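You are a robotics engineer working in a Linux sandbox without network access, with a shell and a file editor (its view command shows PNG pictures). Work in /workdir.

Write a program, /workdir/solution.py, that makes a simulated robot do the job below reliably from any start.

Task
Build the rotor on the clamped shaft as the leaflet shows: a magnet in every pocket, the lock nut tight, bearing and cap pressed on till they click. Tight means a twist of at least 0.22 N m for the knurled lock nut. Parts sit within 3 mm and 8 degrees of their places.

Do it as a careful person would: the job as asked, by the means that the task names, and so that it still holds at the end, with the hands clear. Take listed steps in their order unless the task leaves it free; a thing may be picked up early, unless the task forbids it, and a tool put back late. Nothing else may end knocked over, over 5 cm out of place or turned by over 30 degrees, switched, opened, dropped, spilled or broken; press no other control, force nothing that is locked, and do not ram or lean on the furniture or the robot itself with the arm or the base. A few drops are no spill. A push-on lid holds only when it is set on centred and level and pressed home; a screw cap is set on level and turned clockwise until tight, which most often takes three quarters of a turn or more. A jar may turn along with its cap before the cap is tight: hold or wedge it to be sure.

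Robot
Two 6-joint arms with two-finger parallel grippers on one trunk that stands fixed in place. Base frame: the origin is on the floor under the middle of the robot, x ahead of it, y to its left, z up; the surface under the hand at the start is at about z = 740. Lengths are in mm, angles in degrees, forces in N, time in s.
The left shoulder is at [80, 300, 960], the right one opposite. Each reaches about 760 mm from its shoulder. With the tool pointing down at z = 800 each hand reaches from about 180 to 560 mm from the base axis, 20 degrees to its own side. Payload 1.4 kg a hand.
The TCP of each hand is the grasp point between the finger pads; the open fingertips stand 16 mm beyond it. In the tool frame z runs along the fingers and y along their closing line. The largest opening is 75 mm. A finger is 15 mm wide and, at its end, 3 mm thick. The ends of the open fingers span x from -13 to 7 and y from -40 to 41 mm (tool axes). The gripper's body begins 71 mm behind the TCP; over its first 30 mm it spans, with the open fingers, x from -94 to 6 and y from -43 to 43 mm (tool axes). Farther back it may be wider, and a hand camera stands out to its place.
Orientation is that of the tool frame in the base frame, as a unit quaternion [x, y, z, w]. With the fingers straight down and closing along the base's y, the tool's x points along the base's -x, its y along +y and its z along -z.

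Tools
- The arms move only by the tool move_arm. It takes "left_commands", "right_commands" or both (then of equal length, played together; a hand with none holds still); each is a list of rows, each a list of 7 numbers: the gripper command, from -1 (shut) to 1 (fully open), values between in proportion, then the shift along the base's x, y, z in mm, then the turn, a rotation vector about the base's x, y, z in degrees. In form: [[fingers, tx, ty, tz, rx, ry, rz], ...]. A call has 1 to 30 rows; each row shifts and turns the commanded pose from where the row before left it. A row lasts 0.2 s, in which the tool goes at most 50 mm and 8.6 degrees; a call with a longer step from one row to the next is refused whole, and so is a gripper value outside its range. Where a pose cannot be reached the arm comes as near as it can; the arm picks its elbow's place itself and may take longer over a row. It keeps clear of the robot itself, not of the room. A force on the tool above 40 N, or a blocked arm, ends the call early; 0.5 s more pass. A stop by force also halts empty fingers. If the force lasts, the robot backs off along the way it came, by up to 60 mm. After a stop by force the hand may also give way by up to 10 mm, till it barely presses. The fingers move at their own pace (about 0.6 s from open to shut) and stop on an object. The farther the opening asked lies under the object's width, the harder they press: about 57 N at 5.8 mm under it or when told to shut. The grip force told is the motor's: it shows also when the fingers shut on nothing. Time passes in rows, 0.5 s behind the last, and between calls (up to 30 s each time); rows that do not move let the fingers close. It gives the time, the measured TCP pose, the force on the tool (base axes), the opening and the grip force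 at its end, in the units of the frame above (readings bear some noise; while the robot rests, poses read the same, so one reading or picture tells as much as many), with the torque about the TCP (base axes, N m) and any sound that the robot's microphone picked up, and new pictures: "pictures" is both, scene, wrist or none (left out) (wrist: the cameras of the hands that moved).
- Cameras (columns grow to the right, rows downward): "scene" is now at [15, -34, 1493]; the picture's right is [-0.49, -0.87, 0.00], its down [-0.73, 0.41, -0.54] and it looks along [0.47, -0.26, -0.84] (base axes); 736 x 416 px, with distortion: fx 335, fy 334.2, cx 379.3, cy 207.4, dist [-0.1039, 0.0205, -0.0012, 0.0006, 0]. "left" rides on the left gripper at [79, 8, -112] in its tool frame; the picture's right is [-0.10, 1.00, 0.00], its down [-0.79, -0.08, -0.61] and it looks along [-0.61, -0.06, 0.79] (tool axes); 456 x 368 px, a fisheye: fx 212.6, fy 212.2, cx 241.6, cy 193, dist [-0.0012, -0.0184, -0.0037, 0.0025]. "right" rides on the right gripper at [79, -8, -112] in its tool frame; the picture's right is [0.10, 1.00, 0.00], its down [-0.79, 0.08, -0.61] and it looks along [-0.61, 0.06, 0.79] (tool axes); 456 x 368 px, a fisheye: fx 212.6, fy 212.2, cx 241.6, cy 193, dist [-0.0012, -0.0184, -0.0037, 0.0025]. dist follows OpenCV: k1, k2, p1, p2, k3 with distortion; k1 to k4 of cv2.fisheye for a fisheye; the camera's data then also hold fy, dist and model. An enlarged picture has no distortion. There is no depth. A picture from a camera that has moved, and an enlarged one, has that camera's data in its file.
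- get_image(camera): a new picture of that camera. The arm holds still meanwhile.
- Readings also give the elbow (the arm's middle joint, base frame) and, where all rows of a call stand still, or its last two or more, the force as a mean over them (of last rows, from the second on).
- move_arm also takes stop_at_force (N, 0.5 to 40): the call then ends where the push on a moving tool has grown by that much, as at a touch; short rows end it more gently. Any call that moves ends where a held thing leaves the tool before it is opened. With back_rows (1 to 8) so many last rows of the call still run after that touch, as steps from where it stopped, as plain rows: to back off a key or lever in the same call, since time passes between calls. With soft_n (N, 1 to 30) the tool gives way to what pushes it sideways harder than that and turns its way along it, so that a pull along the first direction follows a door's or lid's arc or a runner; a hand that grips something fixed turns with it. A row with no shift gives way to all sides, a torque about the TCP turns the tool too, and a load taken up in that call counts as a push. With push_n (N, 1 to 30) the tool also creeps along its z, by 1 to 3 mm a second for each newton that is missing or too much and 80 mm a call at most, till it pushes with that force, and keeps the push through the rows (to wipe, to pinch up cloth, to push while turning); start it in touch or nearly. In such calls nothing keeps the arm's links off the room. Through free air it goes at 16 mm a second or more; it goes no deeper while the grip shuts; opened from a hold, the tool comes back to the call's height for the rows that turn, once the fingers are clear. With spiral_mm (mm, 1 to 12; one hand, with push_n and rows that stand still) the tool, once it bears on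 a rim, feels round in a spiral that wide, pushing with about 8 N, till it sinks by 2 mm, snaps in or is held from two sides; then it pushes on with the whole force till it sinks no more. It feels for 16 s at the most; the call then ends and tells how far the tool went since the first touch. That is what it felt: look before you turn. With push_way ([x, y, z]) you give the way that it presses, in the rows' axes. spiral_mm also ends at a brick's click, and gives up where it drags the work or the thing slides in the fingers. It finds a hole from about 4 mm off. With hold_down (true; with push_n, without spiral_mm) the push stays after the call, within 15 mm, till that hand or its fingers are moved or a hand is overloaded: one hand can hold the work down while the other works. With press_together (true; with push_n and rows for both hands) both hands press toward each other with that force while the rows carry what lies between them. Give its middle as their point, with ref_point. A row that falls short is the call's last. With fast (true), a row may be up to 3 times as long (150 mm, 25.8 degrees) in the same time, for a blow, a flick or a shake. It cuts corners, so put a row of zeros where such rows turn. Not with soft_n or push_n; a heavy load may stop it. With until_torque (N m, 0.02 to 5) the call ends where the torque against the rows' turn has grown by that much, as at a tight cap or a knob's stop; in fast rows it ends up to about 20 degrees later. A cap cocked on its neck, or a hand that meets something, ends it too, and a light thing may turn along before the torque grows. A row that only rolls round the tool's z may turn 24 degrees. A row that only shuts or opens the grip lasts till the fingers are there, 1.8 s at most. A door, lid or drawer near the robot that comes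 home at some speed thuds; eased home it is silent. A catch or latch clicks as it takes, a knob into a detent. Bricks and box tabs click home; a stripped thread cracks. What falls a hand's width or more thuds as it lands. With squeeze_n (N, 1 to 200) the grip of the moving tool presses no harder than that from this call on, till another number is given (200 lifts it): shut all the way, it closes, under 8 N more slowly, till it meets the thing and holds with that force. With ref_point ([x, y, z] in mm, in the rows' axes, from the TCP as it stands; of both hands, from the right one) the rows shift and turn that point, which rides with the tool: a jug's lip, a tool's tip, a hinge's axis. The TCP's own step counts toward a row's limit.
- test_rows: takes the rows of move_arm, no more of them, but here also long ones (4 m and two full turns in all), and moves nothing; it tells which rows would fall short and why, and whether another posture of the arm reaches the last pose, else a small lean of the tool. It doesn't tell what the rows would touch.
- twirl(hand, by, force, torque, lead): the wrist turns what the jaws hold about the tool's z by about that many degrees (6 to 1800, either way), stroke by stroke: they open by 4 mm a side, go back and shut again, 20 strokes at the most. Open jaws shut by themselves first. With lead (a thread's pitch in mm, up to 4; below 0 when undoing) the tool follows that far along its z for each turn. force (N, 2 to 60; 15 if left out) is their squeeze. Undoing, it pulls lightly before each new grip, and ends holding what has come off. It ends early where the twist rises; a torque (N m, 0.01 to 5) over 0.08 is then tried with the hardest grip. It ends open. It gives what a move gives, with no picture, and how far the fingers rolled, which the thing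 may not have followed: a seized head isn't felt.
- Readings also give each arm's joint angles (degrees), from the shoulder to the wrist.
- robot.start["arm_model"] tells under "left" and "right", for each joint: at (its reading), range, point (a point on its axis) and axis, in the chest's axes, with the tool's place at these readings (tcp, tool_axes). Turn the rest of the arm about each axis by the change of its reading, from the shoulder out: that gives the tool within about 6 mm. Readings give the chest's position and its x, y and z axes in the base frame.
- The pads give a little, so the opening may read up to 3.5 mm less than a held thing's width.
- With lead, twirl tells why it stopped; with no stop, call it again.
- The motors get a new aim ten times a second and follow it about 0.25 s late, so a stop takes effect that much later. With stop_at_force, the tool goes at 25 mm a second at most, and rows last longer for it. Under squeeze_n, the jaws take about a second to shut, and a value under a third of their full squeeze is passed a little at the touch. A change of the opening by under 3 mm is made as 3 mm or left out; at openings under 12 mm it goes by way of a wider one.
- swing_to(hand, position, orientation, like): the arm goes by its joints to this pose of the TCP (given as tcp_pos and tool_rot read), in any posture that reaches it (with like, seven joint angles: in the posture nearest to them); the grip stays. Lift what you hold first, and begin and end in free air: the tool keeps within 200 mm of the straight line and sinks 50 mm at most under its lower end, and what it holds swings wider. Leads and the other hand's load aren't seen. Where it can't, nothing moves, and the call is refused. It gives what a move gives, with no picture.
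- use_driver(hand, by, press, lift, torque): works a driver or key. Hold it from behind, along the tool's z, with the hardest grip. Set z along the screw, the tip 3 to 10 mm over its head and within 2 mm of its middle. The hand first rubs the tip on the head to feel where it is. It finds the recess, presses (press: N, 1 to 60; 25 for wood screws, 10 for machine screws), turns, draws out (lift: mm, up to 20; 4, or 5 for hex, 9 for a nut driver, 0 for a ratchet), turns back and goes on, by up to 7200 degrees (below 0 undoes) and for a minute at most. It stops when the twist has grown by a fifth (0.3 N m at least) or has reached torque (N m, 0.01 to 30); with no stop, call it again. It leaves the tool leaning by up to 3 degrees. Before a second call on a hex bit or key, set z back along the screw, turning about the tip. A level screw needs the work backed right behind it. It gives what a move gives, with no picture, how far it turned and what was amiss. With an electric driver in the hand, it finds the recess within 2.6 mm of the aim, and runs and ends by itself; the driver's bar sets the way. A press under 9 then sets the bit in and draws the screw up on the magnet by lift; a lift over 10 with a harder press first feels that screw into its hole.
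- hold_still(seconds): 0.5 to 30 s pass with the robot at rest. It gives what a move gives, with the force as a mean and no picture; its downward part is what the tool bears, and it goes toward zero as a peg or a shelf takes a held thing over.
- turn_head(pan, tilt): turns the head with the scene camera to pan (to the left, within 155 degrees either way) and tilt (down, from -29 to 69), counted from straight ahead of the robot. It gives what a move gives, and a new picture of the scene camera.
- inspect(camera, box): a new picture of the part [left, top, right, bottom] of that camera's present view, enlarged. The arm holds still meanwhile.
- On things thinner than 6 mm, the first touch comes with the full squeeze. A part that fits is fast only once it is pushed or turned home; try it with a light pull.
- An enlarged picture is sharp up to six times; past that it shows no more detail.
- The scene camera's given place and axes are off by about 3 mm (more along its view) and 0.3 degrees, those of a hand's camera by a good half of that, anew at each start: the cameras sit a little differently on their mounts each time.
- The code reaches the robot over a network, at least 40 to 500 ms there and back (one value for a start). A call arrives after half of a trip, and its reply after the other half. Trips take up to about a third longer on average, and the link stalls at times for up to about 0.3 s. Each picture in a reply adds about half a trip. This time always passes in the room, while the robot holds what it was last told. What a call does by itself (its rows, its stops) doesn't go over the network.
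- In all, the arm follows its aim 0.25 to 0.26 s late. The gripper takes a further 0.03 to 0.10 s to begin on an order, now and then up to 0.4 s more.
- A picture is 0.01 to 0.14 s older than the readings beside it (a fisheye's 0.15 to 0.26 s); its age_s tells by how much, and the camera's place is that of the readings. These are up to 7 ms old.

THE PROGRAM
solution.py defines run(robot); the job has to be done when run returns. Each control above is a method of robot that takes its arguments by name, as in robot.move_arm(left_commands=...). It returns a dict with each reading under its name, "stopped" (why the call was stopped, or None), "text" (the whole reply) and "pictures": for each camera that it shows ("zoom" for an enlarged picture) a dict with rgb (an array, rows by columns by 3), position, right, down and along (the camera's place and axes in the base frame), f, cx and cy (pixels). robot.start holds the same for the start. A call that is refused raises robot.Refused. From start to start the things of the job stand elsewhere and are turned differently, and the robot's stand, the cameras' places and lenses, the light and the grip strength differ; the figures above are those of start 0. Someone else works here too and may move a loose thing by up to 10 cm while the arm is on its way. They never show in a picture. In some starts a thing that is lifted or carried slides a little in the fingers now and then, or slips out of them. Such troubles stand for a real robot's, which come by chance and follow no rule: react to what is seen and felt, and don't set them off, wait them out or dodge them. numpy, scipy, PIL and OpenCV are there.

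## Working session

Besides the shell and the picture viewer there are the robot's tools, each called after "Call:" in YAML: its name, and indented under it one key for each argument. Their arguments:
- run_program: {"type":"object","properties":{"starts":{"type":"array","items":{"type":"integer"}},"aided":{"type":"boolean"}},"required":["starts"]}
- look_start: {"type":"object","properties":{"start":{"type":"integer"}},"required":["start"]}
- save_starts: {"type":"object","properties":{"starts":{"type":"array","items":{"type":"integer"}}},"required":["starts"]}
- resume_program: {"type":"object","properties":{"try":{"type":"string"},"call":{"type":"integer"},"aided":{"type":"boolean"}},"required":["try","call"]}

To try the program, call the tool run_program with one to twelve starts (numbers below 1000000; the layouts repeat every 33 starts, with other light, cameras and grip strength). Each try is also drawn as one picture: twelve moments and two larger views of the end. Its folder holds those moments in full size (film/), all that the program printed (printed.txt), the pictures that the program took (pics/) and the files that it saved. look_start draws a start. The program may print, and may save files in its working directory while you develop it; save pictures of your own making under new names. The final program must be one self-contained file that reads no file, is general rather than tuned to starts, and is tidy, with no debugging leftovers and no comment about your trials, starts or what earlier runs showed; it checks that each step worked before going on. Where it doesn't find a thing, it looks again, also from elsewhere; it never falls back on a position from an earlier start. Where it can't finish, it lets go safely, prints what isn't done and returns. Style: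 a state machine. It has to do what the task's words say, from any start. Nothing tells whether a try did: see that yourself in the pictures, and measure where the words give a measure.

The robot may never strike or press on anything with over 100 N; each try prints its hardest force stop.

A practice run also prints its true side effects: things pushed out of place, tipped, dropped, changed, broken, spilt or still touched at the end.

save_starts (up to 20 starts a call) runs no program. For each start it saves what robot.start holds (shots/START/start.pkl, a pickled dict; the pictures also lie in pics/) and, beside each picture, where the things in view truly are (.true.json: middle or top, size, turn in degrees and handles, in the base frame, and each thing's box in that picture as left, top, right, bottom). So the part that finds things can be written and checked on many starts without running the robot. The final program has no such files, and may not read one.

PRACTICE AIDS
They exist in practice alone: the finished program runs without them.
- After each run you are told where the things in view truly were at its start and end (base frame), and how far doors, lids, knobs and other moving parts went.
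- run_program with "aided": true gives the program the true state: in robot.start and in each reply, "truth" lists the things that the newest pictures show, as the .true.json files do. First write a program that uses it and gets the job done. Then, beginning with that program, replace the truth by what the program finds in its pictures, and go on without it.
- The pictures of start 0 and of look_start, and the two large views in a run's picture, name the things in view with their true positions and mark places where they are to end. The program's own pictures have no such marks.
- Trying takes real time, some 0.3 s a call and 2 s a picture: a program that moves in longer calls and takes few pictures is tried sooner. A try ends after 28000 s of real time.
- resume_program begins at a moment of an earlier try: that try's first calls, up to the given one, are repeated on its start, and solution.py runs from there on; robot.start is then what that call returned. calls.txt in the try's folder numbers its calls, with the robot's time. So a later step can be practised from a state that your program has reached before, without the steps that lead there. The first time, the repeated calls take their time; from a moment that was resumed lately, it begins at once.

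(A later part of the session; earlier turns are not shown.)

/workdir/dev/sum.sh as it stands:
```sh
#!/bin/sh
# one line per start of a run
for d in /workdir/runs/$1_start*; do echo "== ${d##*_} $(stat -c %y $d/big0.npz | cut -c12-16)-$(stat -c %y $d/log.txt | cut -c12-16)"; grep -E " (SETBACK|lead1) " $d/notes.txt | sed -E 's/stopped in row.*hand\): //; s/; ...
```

Call:
run_program:
  starts: [66,40,42,36,37,41,43,47]

```text
start 66: the program ran to its end; ended at 1928 s after 999 calls; force stops 0; side effects: none; picture: runs/065_start66/film.png
truly, at the start (base frame, mm): balance disc middle [652.0, -313.0, 759.0], turned -107.0 degrees; rotor core middle [558.0, 27.0, 753.0], turned -82.0 degrees; magnet block middle [341.0, 199.0, 759.0], turned -82.0 degrees; magnet block middle [348.0, 153.0, 759.0], turned -82.0 degrees; magnet block middle [354.0, 108.0, 759.0], turned -82.0 degrees; magnet block middle [361.0, 62.0, 759.0], turned -82.0 degrees; magnet block middle [395.0, 207.0, 759.0], turned -82.0 degrees; magnet block middle [402.0, 161.0, 759.0], turned -82.0 degrees; balance disc middle [625.0, -404.0, 759.0], turned -107.0 degrees; rotor core middle [614.0, -528.0, 758.0], turned -132.0 degrees; magnet block middle [409.0, 116.0, 759.0], turned -82.0 degrees; magnet block middle [415.0, 70.0, 759.0], turned -82.0 degrees; magnet block middle [450.0, 215.0, 759.0], turned -82.0 degrees; magnet block middle [456.0, 169.0, 759.0], turned -82.0 degrees; magnet block middle [463.0, 124.0, 759.0], turned -82.0 degrees; magnet block middle [470.0, 78.0, 759.0], turned -82.0 degrees
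truly, at the end (base frame, mm): balance disc middle [505.0, -80.0, 843.0], turned -147.0 degrees; rotor core middle [505.0, -80.0, 802.0], turned -88.0 degrees; magnet block middle [527.0, -79.0, 827.0], turned -86.0 degrees; magnet block middle [527.0, -80.0, 802.0], turned -88.0 degrees; magnet block middle [517.0, -99.0, 802.0], turned -148.0 degrees; magnet block middle [517.0, -99.0, 827.0], turned -148.0 degrees; magnet block middle [516.0, -60.0, 827.0], turned -28.0 degrees; magnet block middle [483.0, -81.0, 827.0], turned 91.0 degrees; balance disc middle [505.0, -80.0, 786.0], turned -115.0 degrees; rotor core middle [505.0, -80.0, 828.0], turned -88.0 degrees; magnet block middle [516.0, -61.0, 802.0], turned -29.0 degrees; magnet block middle [495.0, -100.0, 827.0], turned 152.0 degrees; magnet block middle [493.0, -61.0, 827.0], turned -148.0 degrees; magnet block middle [493.0, -61.0, 802.0], turned -149.0 degrees; magnet block middle [483.0, -81.0, 802.0], turned -89.0 degrees; magnet block middle [494.0, -100.0, 802.0], turned -28.0 degrees
left 0 setbacks 0

start 40: the program ran to its end; ended at 1811 s after 960 calls; force stops 0; side effects: none; picture: runs/065_start40/film.png
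truly, at the start (base frame, mm): balance disc middle [416.0, -115.0, 759.0], turned -74.0 degrees; rotor core middle [557.0, 78.0, 753.0], turned 84.0 degrees; magnet block middle [476.0, 286.0, 759.0], turned -67.0 degrees; magnet block middle [493.0, 244.0, 759.0], turned -67.0 degrees; magnet block middle [511.0, 201.0, 759.0], turned -67.0 degrees; magnet block middle [529.0, 159.0, 759.0], turned -67.0 degrees; magnet block middle [526.0, 307.0, 759.0], turned -67.0 degrees; magnet block middle [544.0, 265.0, 759.0], turned -67.0 degrees; balance disc middle [442.0, -207.0, 759.0], turned -74.0 degrees; rotor core middle [592.0, -73.0, 753.0], turned -42.0 degrees; magnet block middle [562.0, 222.0, 759.0], turned -67.0 degrees; magnet block middle [580.0, 180.0, 759.0], turned -67.0 degrees; magnet block middle [577.0, 329.0, 759.0], turned -67.0 degrees; magnet block middle [595.0, 286.0, 759.0], turned -67.0 degrees; magnet block middle [613.0, 244.0, 759.0], turned -67.0 degrees; magnet block middle [630.0, 201.0, 759.0], turned -67.0 degrees
truly, at the end (base frame, mm): balance disc middle [455.0, 70.0, 786.0], turned -83.0 degrees; rotor core middle [455.0, 70.0, 828.0], turned -88.0 degrees; magnet block middle [465.0, 90.0, 827.0], turned -28.0 degrees; magnet block middle [467.0, 51.0, 802.0], turned -148.0 degrees; magnet block middle [433.0, 69.0, 827.0], turned -88.0 degrees; magnet block middle [445.0, 50.0, 827.0], turned 152.0 degrees; balance disc middle [455.0, 70.0, 843.0], turned -5.0 degrees; rotor core middle [455.0, 70.0, 802.0], turned -88.0 degrees; magnet block middle [443.0, 89.0, 827.0], turned 32.0 degrees; magnet block middle [477.0, 71.0, 802.0], turned -89.0 degrees; magnet block middle [477.0, 71.0, 827.0], turned -88.0 degrees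; magnet block middle [443.0, 89.0, 802.0], turned -148.0 degrees; magnet block middle [432.0, 69.0, 802.0], turned -88.0 degrees; knurled lock nut middle [455.0, 70.0, 852.0], turned -173.0 degrees; red-sealed bearing middle [455.0, 70.0, 866.0], turned 72.0 degrees; encoder cap middle [455.0, 70.0, 880.0], turned 119.0 degrees
left 0 setbacks 0

start 42: the program ran to its end; ended at 1708 s after 891 calls; force stops 0; side effects: none; picture: runs/065_start42/film.png
truly, at the start (base frame, mm): balance disc middle [490.0, -131.0, 759.0], turned -90.0 degrees; rotor core middle [637.0, -189.0, 753.0], turned -101.0 degrees; magnet block middle [412.0, 356.0, 759.0], turned -67.0 degrees; magnet block middle [430.0, 314.0, 759.0], turned -67.0 degrees; magnet block middle [448.0, 271.0, 759.0], turned -67.0 degrees; magnet block middle [466.0, 229.0, 759.0], turned -67.0 degrees; magnet block middle [463.0, 378.0, 759.0], turned -67.0 degrees; magnet block middle [481.0, 335.0, 759.0], turned -67.0 degrees; balance disc middle [490.0, -226.0, 759.0], turned -90.0 degrees; rotor core middle [620.0, -86.0, 753.0], turned -32.0 degrees; magnet block middle [499.0, 293.0, 759.0], turned -67.0 degrees; magnet block middle [516.0, 250.0, 759.0], turned -67.0 degrees; magnet block middle [514.0, 399.0, 759.0], turned -67.0 degrees; magnet block middle [532.0, 356.0, 759.0], turned -67.0 degrees; magnet block middle [549.0, 314.0, 759.0], turned -67.0 degrees; magnet block middle [567.0, 272.0, 759.0], turned -67.0 degrees
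truly, at the end (base frame, mm): balance disc middle [455.0, 70.0, 786.0], turned -59.0 degrees; rotor core middle [455.0, 70.0, 802.0], turned -90.0 degrees; magnet block middle [466.0, 51.0, 802.0], turned -150.0 degrees; magnet block middle [477.0, 70.0, 827.0], turned -90.0 degrees; magnet block middle [432.0, 70.0, 802.0], turned -90.0 degrees; magnet block middle [466.0, 89.0, 827.0], turned -30.0 degrees; magnet block middle [433.0, 70.0, 827.0], turned -89.0 degrees; magnet block middle [466.0, 90.0, 802.0], turned -30.0 degrees; balance disc middle [455.0, 70.0, 843.0], turned -67.0 degrees; rotor core middle [455.0, 70.0, 828.0], turned -91.0 degrees; magnet block middle [444.0, 90.0, 802.0], turned -151.0 degrees; magnet block middle [477.0, 70.0, 802.0], turned -91.0 degrees; magnet block middle [444.0, 90.0, 827.0], turned -151.0 degrees; magnet block middle [443.0, 51.0, 802.0], turned 149.0 degrees; magnet block middle [466.0, 51.0, 827.0], turned -151.0 degrees; knurled lock nut middle [455.0, 70.0, 852.0], turned 76.0 degrees
left 0 setbacks 0

start 36: the program ran to its end; ended at 1774 s after 925 calls; force stops 0; side effects: none; picture: runs/065_start36/film.png
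truly, at the start (base frame, mm): balance disc middle [521.0, -317.0, 759.0], turned -90.0 degrees; rotor core middle [260.0, -381.0, 753.0], turned -82.0 degrees; magnet block middle [347.0, 132.0, 759.0], turned -112.0 degrees; magnet block middle [330.0, 89.0, 759.0], turned -112.0 degrees; magnet block middle [313.0, 46.0, 759.0], turned -112.0 degrees; magnet block middle [295.0, 4.0, 759.0], turned -112.0 degrees; magnet block middle [398.0, 111.0, 759.0], turned -112.0 degrees; magnet block middle [381.0, 68.0, 759.0], turned -112.0 degrees; balance disc middle [521.0, -412.0, 759.0], turned -90.0 degrees; rotor core middle [706.0, -489.0, 753.0], turned 143.0 degrees; magnet block middle [364.0, 26.0, 759.0], turned -112.0 degrees; magnet block middle [346.0, -17.0, 759.0], turned -112.0 degrees; magnet block middle [449.0, 91.0, 759.0], turned -112.0 degrees; magnet block middle [432.0, 48.0, 759.0], turned -112.0 degrees; magnet block middle [415.0, 5.0, 759.0], turned -112.0 degrees; magnet block middle [397.0, -38.0, 759.0], turned -112.0 degrees
truly, at the end (base frame, mm): balance disc middle [455.0, -130.0, 786.0], turned -159.0 degrees; rotor core middle [455.0, -130.0, 802.0], turned -88.0 degrees; magnet block middle [444.0, -150.0, 802.0], turned -28.0 degrees; magnet block middle [477.0, -130.0, 802.0], turned -88.0 degrees; magnet block middle [466.0, -111.0, 827.0], turned -28.0 degrees; magnet block middle [443.0, -111.0, 802.0], turned 32.0 degrees; magnet block middle [432.0, -131.0, 802.0], turned -88.0 degrees; magnet block middle [432.0, -131.0, 827.0], turned -87.0 degrees; balance disc middle [455.0, -130.0, 843.0], turned -149.0 degrees; rotor core middle [455.0, -130.0, 828.0], turned -87.0 degrees; magnet block middle [477.0, -130.0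, 827.0], turned -88.0 degrees; magnet block middle [467.0, -149.0, 827.0], turned -148.0 degrees; magnet block middle [445.0, -150.0, 827.0], turned -28.0 degrees; magnet block middle [443.0, -111.0, 827.0], turned 32.0 degrees; magnet block middle [466.0, -111.0, 802.0], turned -28.0 degrees; magnet block middle [467.0, -149.0, 802.0], turned -148.0 degrees
left 0 setbacks 0

start 37: the program ran to its end; ended at 2085 s after 935 calls; force stops 0; side effects: none; picture: runs/065_start37/film.png
truly, at the start (base frame, mm): balance disc middle [485.0, -173.0, 759.0], turned -88.0 degrees; rotor core middle [450.0, -550.0, 753.0], turned -142.0 degrees; magnet block middle [553.0, 281.0, 759.0], turned -120.0 degrees; magnet block middle [530.0, 241.0, 759.0], turned -120.0 degrees; magnet block middle [507.0, 201.0, 759.0], turned -120.0 degrees; magnet block middle [484.0, 161.0, 759.0], turned -120.0 degrees; magnet block middle [600.0, 254.0, 759.0], turned -120.0 degrees; magnet block middle [578.0, 214.0, 759.0], turned -120.0 degrees; balance disc middle [489.0, -268.0, 759.0], turned -88.0 degrees; rotor core middle [524.0, -367.0, 758.0], turned 84.0 degrees; magnet block middle [555.0, 174.0, 759.0], turned -120.0 degrees; magnet block middle [532.0, 134.0, 759.0], turned -120.0 degrees; magnet block middle [648.0, 227.0, 759.0], turned -120.0 degrees; magnet block middle [625.0, 187.0, 759.0], turned -120.0 degrees; magnet block middle [603.0, 147.0, 759.0], turned -120.0 degrees; magnet block middle [580.0, 107.0, 759.0], turned -120.0 degrees
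truly, at the end (base frame, mm): balance disc middle [455.0, -30.0, 786.0], turned -98.0 degrees; rotor core middle [455.0, -30.0, 802.0], turned -92.0 degrees; magnet block middle [443.0, -11.0, 828.0], turned -148.0 degrees; magnet block middle [433.0, -31.0, 828.0], turned -87.0 degrees; magnet block middle [467.0, -11.0, 802.0], turned -32.0 degrees; magnet block middle [445.0, -10.0, 802.0], turned -152.0 degrees; magnet block middle [444.0, -49.0, 827.0], turned 151.0 degrees; balance disc middle [455.0, -30.0, 843.0], turned -78.0 degrees; rotor core middle [455.0, -30.0, 828.0], turned -88.0 degrees; magnet block middle [467.0, -49.0, 828.0], turned -148.0 degrees; knurled lock nut middle [455.0, -30.0, 852.0], turned 82.0 degrees; red-sealed bearing middle [455.0, -30.0, 866.0], turned -46.0 degrees; encoder cap middle [455.0, -30.0, 880.0], turned -138.0 degrees
left 0 setbacks 0

start 41: the program ran to its end; ended at 2209 s after 994 calls; force stops 0; side effects: none; picture: runs/065_start41/film.png
truly, at the start (base frame, mm): balance disc middle [577.0, -179.0, 759.0], turned -65.0 degrees; rotor core middle [381.0, -16.0, 753.0], turned -140.0 degrees; magnet block middle [391.0, 274.0, 759.0], turned -113.0 degrees; magnet block middle [373.0, 231.0, 759.0], turned -113.0 degrees; magnet block middle [355.0, 189.0, 759.0], turned -113.0 degrees; magnet block middle [337.0, 147.0, 759.0], turned -113.0 degrees; magnet block middle [442.0, 252.0, 759.0], turned -113.0 degrees; magnet block middle [424.0, 210.0, 759.0], turned -113.0 degrees; balance disc middle [617.0, -266.0, 759.0], turned -65.0 degrees; rotor core middle [363.0, -200.0, 753.0], turned -23.0 degrees; magnet block middle [406.0, 167.0, 759.0], turned -113.0 degrees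; magnet block middle [388.0, 125.0, 759.0], turned -113.0 degrees; magnet block middle [492.0, 230.0, 759.0], turned -113.0 degrees; magnet block middle [474.0, 188.0, 759.0], turned -113.0 degrees; magnet block middle [456.0, 146.0, 759.0], turned -113.0 degrees; magnet block middle [438.0, 104.0, 759.0], turned -113.0 degrees
truly, at the end (base frame, mm): balance disc middle [505.0, -30.0, 786.0], turned -55.0 degrees; rotor core middle [505.0, -30.0, 828.0], turned -89.0 degrees; magnet block middle [483.0, -30.0, 802.0], turned -90.0 degrees; magnet block middle [493.0, -11.0, 827.0], turned -149.0 degrees; magnet block middle [517.0, -49.0, 827.0], turned -148.0 degrees; magnet block middle [527.0, -31.0, 802.0], turned -92.0 degrees; magnet block middle [517.0, -11.0, 802.0], turned 149.0 degrees; magnet block middle [516.0, -11.0, 827.0], turned 152.0 degrees; balance disc middle [505.0, -30.0, 843.0], turned -54.0 degrees; rotor core middle [505.0, -30.0, 802.0], turned -91.0 degrees; magnet block middle [516.0, -50.0, 802.0], turned -151.0 degrees; magnet block middle [528.0, -30.0, 827.0], turned -89.0 degrees; magnet block middle [494.0, -11.0, 802.0], turned -150.0 degrees; magnet block middle [493.0, -49.0, 802.0], turned -31.0 degrees; magnet block middle [483.0, -31.0, 827.0], turned -88.0 degrees; magnet block middle [494.0, -50.0, 827.0], turned 152.0 degrees
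left 0 setbacks 0

start 43: the program ran to its end; ended at 2076 s after 991 calls; force stops 0; side effects: none; picture: runs/065_start43/film.png
truly, at the start (base frame, mm): balance disc middle [653.0, 262.0, 759.0], turned -44.0 degrees; rotor core middle [580.0, 215.0, 758.0], turned -132.0 degrees; magnet block middle [200.0, 355.0, 759.0], turned -66.0 degrees; magnet block middle [219.0, 313.0, 759.0], turned -66.0 degrees; magnet block middle [213.0, 462.0, 759.0], turned -66.0 degrees; magnet block middle [231.0, 420.0, 759.0], turned -66.0 degrees; balance disc middle [721.0, 196.0, 759.0], turned -44.0 degrees; rotor core middle [454.0, 120.0, 753.0], turned 85.0 degrees; magnet block middle [250.0, 378.0, 759.0], turned -66.0 degrees; magnet block middle [269.0, 336.0, 759.0], turned -66.0 degrees; magnet block middle [263.0, 484.0, 759.0], turned -66.0 degrees; magnet block middle [282.0, 442.0, 759.0], turned -66.0 degrees; magnet block middle [300.0, 400.0, 759.0], turned -66.0 degrees; magnet block middle [319.0, 358.0, 759.0], turned -66.0 degrees; knurled lock nut middle [541.0, 395.0, 746.0], turned -25.0 degrees; red-sealed bearing middle [350.0, 244.0, 744.0], turned -97.0 degrees
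truly, at the end (base frame, mm): balance disc middle [449.0, 336.0, 843.0], turned -149.0 degrees; rotor core middle [449.0, 336.0, 802.0], turned -41.0 degrees; magnet block middle [427.0, 340.0, 802.0], turned 78.0 degrees; magnet block middle [433.0, 319.0, 827.0], turned -43.0 degrees; magnet block middle [442.0, 357.0, 802.0], turned 18.0 degrees; magnet block middle [427.0, 341.0, 827.0], turned -105.0 degrees; balance disc middle [449.0, 336.0, 786.0], turned -115.0 degrees; rotor core middle [449.0, 336.0, 828.0], turned -44.0 degrees; magnet block middle [464.0, 352.0, 802.0], turned -42.0 degrees; magnet block middle [471.0, 331.0, 802.0], turned -101.0 degrees; magnet block middle [455.0, 314.0, 827.0], turned -164.0 degrees; magnet block middle [464.0, 352.0, 827.0], turned -44.0 degrees; magnet block middle [470.0, 331.0, 827.0], turned -104.0 degrees; magnet block middle [456.0, 314.0, 802.0], turned -161.0 degrees; knurled lock nut middle [449.0, 336.0, 852.0], turned -99.0 degrees; red-sealed bearing middle [449.0, 336.0, 866.0], turned -93.0 degrees
left 0 setbacks 0

start 47: the program ran to its end; ended at 2215 s after 1014 calls; force stops 0; side effects: none; picture: runs/065_start47/film.png
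truly, at the start (base frame, mm): balance disc middle [474.0, -272.0, 759.0], turned -103.0 degrees; rotor core middle [535.0, -18.0, 753.0], turned 0.0 degrees; magnet block middle [333.0, 241.0, 759.0], turned -70.0 degrees; magnet block middle [349.0, 198.0, 759.0], turned -70.0 degrees; magnet block middle [365.0, 155.0, 759.0], turned -70.0 degrees; magnet block middle [380.0, 112.0, 759.0], turned -70.0 degrees; magnet block middle [385.0, 260.0, 759.0], turned -70.0 degrees; magnet block middle [401.0, 217.0, 759.0], turned -70.0 degrees; balance disc middle [452.0, -364.0, 759.0], turned -103.0 degrees; rotor core middle [313.0, -73.0, 753.0], turned -149.0 degrees; magnet block middle [416.0, 174.0, 759.0], turned -70.0 degrees; magnet block middle [432.0, 130.0, 759.0], turned -70.0 degrees; magnet block middle [437.0, 279.0, 759.0], turned -70.0 degrees; magnet block middle [452.0, 236.0, 759.0], turned -70.0 degrees; magnet block middle [468.0, 193.0, 759.0], turned -70.0 degrees; magnet block middle [484.0, 149.0, 759.0], turned -70.0 degrees
truly, at the end (base frame, mm): balance disc middle [455.0, -30.0, 786.0], turned -67.0 degrees; rotor core middle [455.0, -30.0, 802.0], turned -93.0 degrees; magnet block middle [433.0, -28.0, 802.0], turned -93.0 degrees; magnet block middle [443.0, -48.0, 802.0], turned -34.0 degrees; magnet block middle [477.0, -31.0, 802.0], turned -94.0 degrees; magnet block middle [467.0, -11.0, 802.0], turned -35.0 degrees; magnet block middle [466.0, -11.0, 827.0], turned -31.0 degrees; magnet block middle [466.0, -49.0, 827.0], turned -151.0 degrees; balance disc middle [455.0, -30.0, 843.0], turned -83.0 degrees; rotor core middle [455.0, -30.0, 828.0], turned -91.0 degrees; magnet block middle [465.0, -50.0, 802.0],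 turned 26.0 degrees; magnet block middle [477.0, -31.0, 827.0], turned -91.0 degrees; magnet block middle [443.0, -49.0, 827.0], turned -31.0 degrees; magnet block middle [445.0, -10.0, 802.0], turned -154.0 degrees; magnet block middle [433.0, -30.0, 827.0], turned -90.0 degrees; magnet block middle [444.0, -11.0, 827.0], turned -151.0 degrees
left 0 setbacks 0
```

```bash
cd /workdir; sort -n /tmp/mem.txt | tail -1; dev/sum.sh 065 2>&1 | cut -c1-200 | head -70
```

```text
2794
== start36 01:22-02:16
== start37 01:22-02:15
85 the core is not where it was
111 lead1 core 1.00 [352 -547 740 y8 t0,0]
== start40 01:23-02:16
128 something is in the way of the right hand
131 the right hand is caught
135 the right hand is caught
138 the right hand is caught
141 the right hand is caught
== start41 01:23-02:19
83 the core is not where it was
109 lead1 core 1.00 [356 -252 742 y4 t0,0]
== start42 01:22-01:54
== start43 01:22-02:23
588 the magnet is not where it was
612 lead1 magnet 0.33 [726 193 744 y-94 t-49,3]
618 lead1 magnet 0.22 [652 230 745 y-141 t-38,42]
625 lead1 magnet 0.00 [138 588 745 y-45 t35,-35]
631 lead1 magnet 0.28 [454 264 749 y173 t-30,1]
639 lead1 magnet 0.84 [162 440 746 y24 t0,0]
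718 the nut is not where it was
741 lead1 nut 1.00 [554 338 740 y90 t0,1]
== start47 01:23-02:19
112 something is in the way of the left hand
115 the left hand is caught
120 the left hand is caught
126 the left arm was stopped: the held thing left the tool
154 lead1 core 1.00 [264 23 741 y33 t0,0]
== start66 01:22-02:15
341 the grip on the magnet missed
372 lead1 magnet 1.01 [335 203 747 y8 t0,-0]
720 the right arm was stopped: the held thing left the tool
740 lead1 nut 1.00 [511 -467 749 y149 t0,0]
```

```bash
cd /workdir; ls runs | tail -20; wc -l src/*
```

```text
060_start16
060_start17
061_start10
062_start10
063_start18
063_start19
064_start33
064_start34
064_start35
064_start38
064_start39
064_start52
065_start36
065_start37
065_start40
065_start41
065_start42
065_start43
065_start47
065_start66
   159 src/p1_geometry.py
   216 src/p2_vision.py
   331 src/p3_parts.py
   101 src/p4_head.py
   262 src/p5_arm.py
   427 src/p6_bench.py
   807 src/p7_job.py
  2303 total
```

```bash
cd /workdir; cat dev/sum.sh; ls runs/065_start40; grep -n "" runs/065_start40/notes.txt | sed -n 1,80p | cut -c1-220
```

```text
#!/bin/sh
# one line per start of a run
for d in /workdir/runs/$1_start*; do echo "== ${d##*_} $(stat -c %y $d/big0.npz | cut -c12-16)-$(stat -c %y $d/log.txt | cut -c12-16)"; grep -E " (SETBACK|lead1) " $d/notes.txt | sed -E 's/stopped in row.*hand\): //; s/; the commanded.*//; s/\.[0-9]\b//g; s/SETBACK //' | cut -c1-90 | head -${2:-14}; done
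big0.npz
big1.npz
big2.npz
big3.npz
big4.npz
big5.npz
big6.npz
big7.npz
calls.txt
film
film.png
log.pkl
log.txt
notes.txt
pics
printed.txt
sh
solution.py
st
1:0 == start 19
2:15 plate 0.97
3:16 stock core 0.84 1.00 [591.9 -67.9 740.3 y-132.3 t-0.3,-0.1]
4:17 stock core 0.81 0.95 [556.5 84.5 740.3 y-6.4 t-0.6,-0.3]
5:18 stock disc 0.67 0.61 [414.9 -110.2 757.0 y-0.0 t0.0,0.1]
6:19 stock disc 0.67 0.59 [439.9 -201.4 758.5 y0.0 t-0.2,0.2]
7:20 stock bearing 0.57 0.80 [376.0 -358.9 739.8 y-0.9 t4.2,-15.4]
8:21 stock cap 0.85 1.00 [503.8 -428.2 740.1 y0.0 t-0.1,0.1]
9:22 stock nut 0.55 0.76 [497.8 -268.3 741.8 y-0.1 t15.8,4.0]
10:22 tray [553.0 249.1 740.0 y22.6 t0.0,-0.0]
11:49 == hunt 19
12:49 leads []
13:49 == follow_lead 19
14:49 == end_hunt 19
15:49 == choose 19
16:49 plan core 5.23 left [-3.2 1.2 27.7 y160.0 t18.4,-6.7] [556.5 84.5 740.3 y-6.4 t-0.6,-0.3] None True
17:49 == approach 19
18:53 see core 1.00 [-0.9 0.6 3.7 y0.2 t0.2,0.3]
19:53 == pick 19
20:57 see core 1.00 [-0.8 0.0 -0.2 y0.0 t0.0,-0.0]
21:60 grip 57.40 [-0.5 0.6 -0.4 y0.0 t0.0,0.0] [-0.4 -0.4  2. ]
22:62 == carry 19
23:63 held 1.00 [0.3 0.9 0.1 y-0.0 t-0.0,0.1]
24:63 == put_down 19
25:68 down [286.7 64.5 743.3 y69.7 t-0.3,0.0] 743.15
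26:72 == choose 19
27:72 plan disc 1.55 left [0.0 3.4 12.2 y90.0 t-0.0,-19.6] [414.9 -110.2 757.0 y-0.0 t0.0,0.1] None False
28:72 == approach 19
29:74 see disc 0.89 [0.2 -0.2 8.0 y0.0 t-0.0,0.4]
30:74 == pick 19
31:78 see disc 0.89 [-0.1 0.7 -0.3 y-0.0 t-0.1,0.1]
32:81 grip 56.80 [-0.2 -0.4 0.1 y0.0 t0.0,0.0] [-0.9 -0.7  0.9]
33:83 == carry 19
34:84 held 0.98 [-0.2 0.1 -0.5 y-0.0 t0.3,0.3]
35:84 carry 0.00 None 170
36:84 == slide_on 19
37:87 held 0.93 [0.0 0.0 0.0 y0.0 t0.1,-0.1]
38:88 plate 0.86 [0.1 1.2 1.0 y-0.0 t-0.1,-0.1]
39:92 over [0.4 1.0 111.9 y0.3 t0.1,-0.3]
40:93 touch 104.50 [0.2 -0.2 103.1 y0.2 t-0.0,-0.1] [-0.5  0.  -0.6]
41:94 rub 0 6 [0.2 -0.2 101.1 y3.0 t-0.8,0.6] [-1.6  1.4 -0.4]
42:95 low [0.3 -1.2 59.9 y0.0 t-0.2,0.5]
43:97 == check_seat 19
44:101 plate 0.78 [0.6 1.5 1.0 y-0.1 t-0.1,-0.1]
45:102 seated disc 0.59 [-0.2 -0.9 0.7 y-0.0 t-0.3,-1.0]
46:102 == place_done 19
47:103 == choose 18
48:103 plan core 2.30 right [4.9 0.9 27.5 y10.0 t-28.2,-5.0] [591.9 -67.9 740.3 y-132.3 t-0.3,-0.1] None False
49:103 == approach 18
50:108 see core 1.00 [-1.1 -3.1 0.8 y-0.2 t-0.2,0.1]
51:108 == pick 18
52:112 see core 1.00 [0.0 -1.3 0.7 y0.1 t0.1,-0.0]
53:115 grip 57.40 [-0.3 -0.5 0.2 y0.0 t0.0,0.0] [1.3 0.5 1. ]
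54:117 == carry 18
55:118 held 1.00 [0.8 0.6 -0.2 y-0.1 t-0.0,0.1]
56:118 carry 0.00 None 0
57:118 == slide_on 18
58:121 held 1.00 [-0.0 -0.0 -0.1 y0.0 t-0.0,0.0]
59:122 plate 0.93 [2.2 -5.2 1.6 y-0.1 t-0.1,0.3]
60:123 seated disc 0.39 [0.5 0.6 0.0 y0.0 t0.0,-0.0]
61:128 SETBACK something is in the way of the right hand
62:128 == recover 18
63:131 SETBACK the right hand is caught
64:131 == recover 18
65:135 SETBACK the right hand is caught
66:135 == recover 18
67:138 SETBACK the right hand is caught
68:138 == recover 18
69:141 SETBACK the right hand is caught
70:141 == recover 18
71:145 == carry 18
72:146 held 1.00 [-0.0 0.0 -0.1 y0.1 t0.0,0.0]
73:146 == put_down 18
74:151 down [310.9 -6.7 743.3 y-119.8 t-0.2,-0.3] 743.15
75:155 == choose 18
76:155 plan core 0.34 left [-0.0 -2.6 27.6 y-90.0 t0.0,14.8] [310.8 -6.8 740.0 y-119.8 t-0.0,-0.0] None False
77:155 == approach 18
78:160 see core 1.00 [-2.8 2.0 4.3 y0.6 t-0.3,-0.3]
79:160 == pick 18
80:164 see core 1.00 [0.2 -0.3 0.3 y-0.0 t-0.0,0.0]
```

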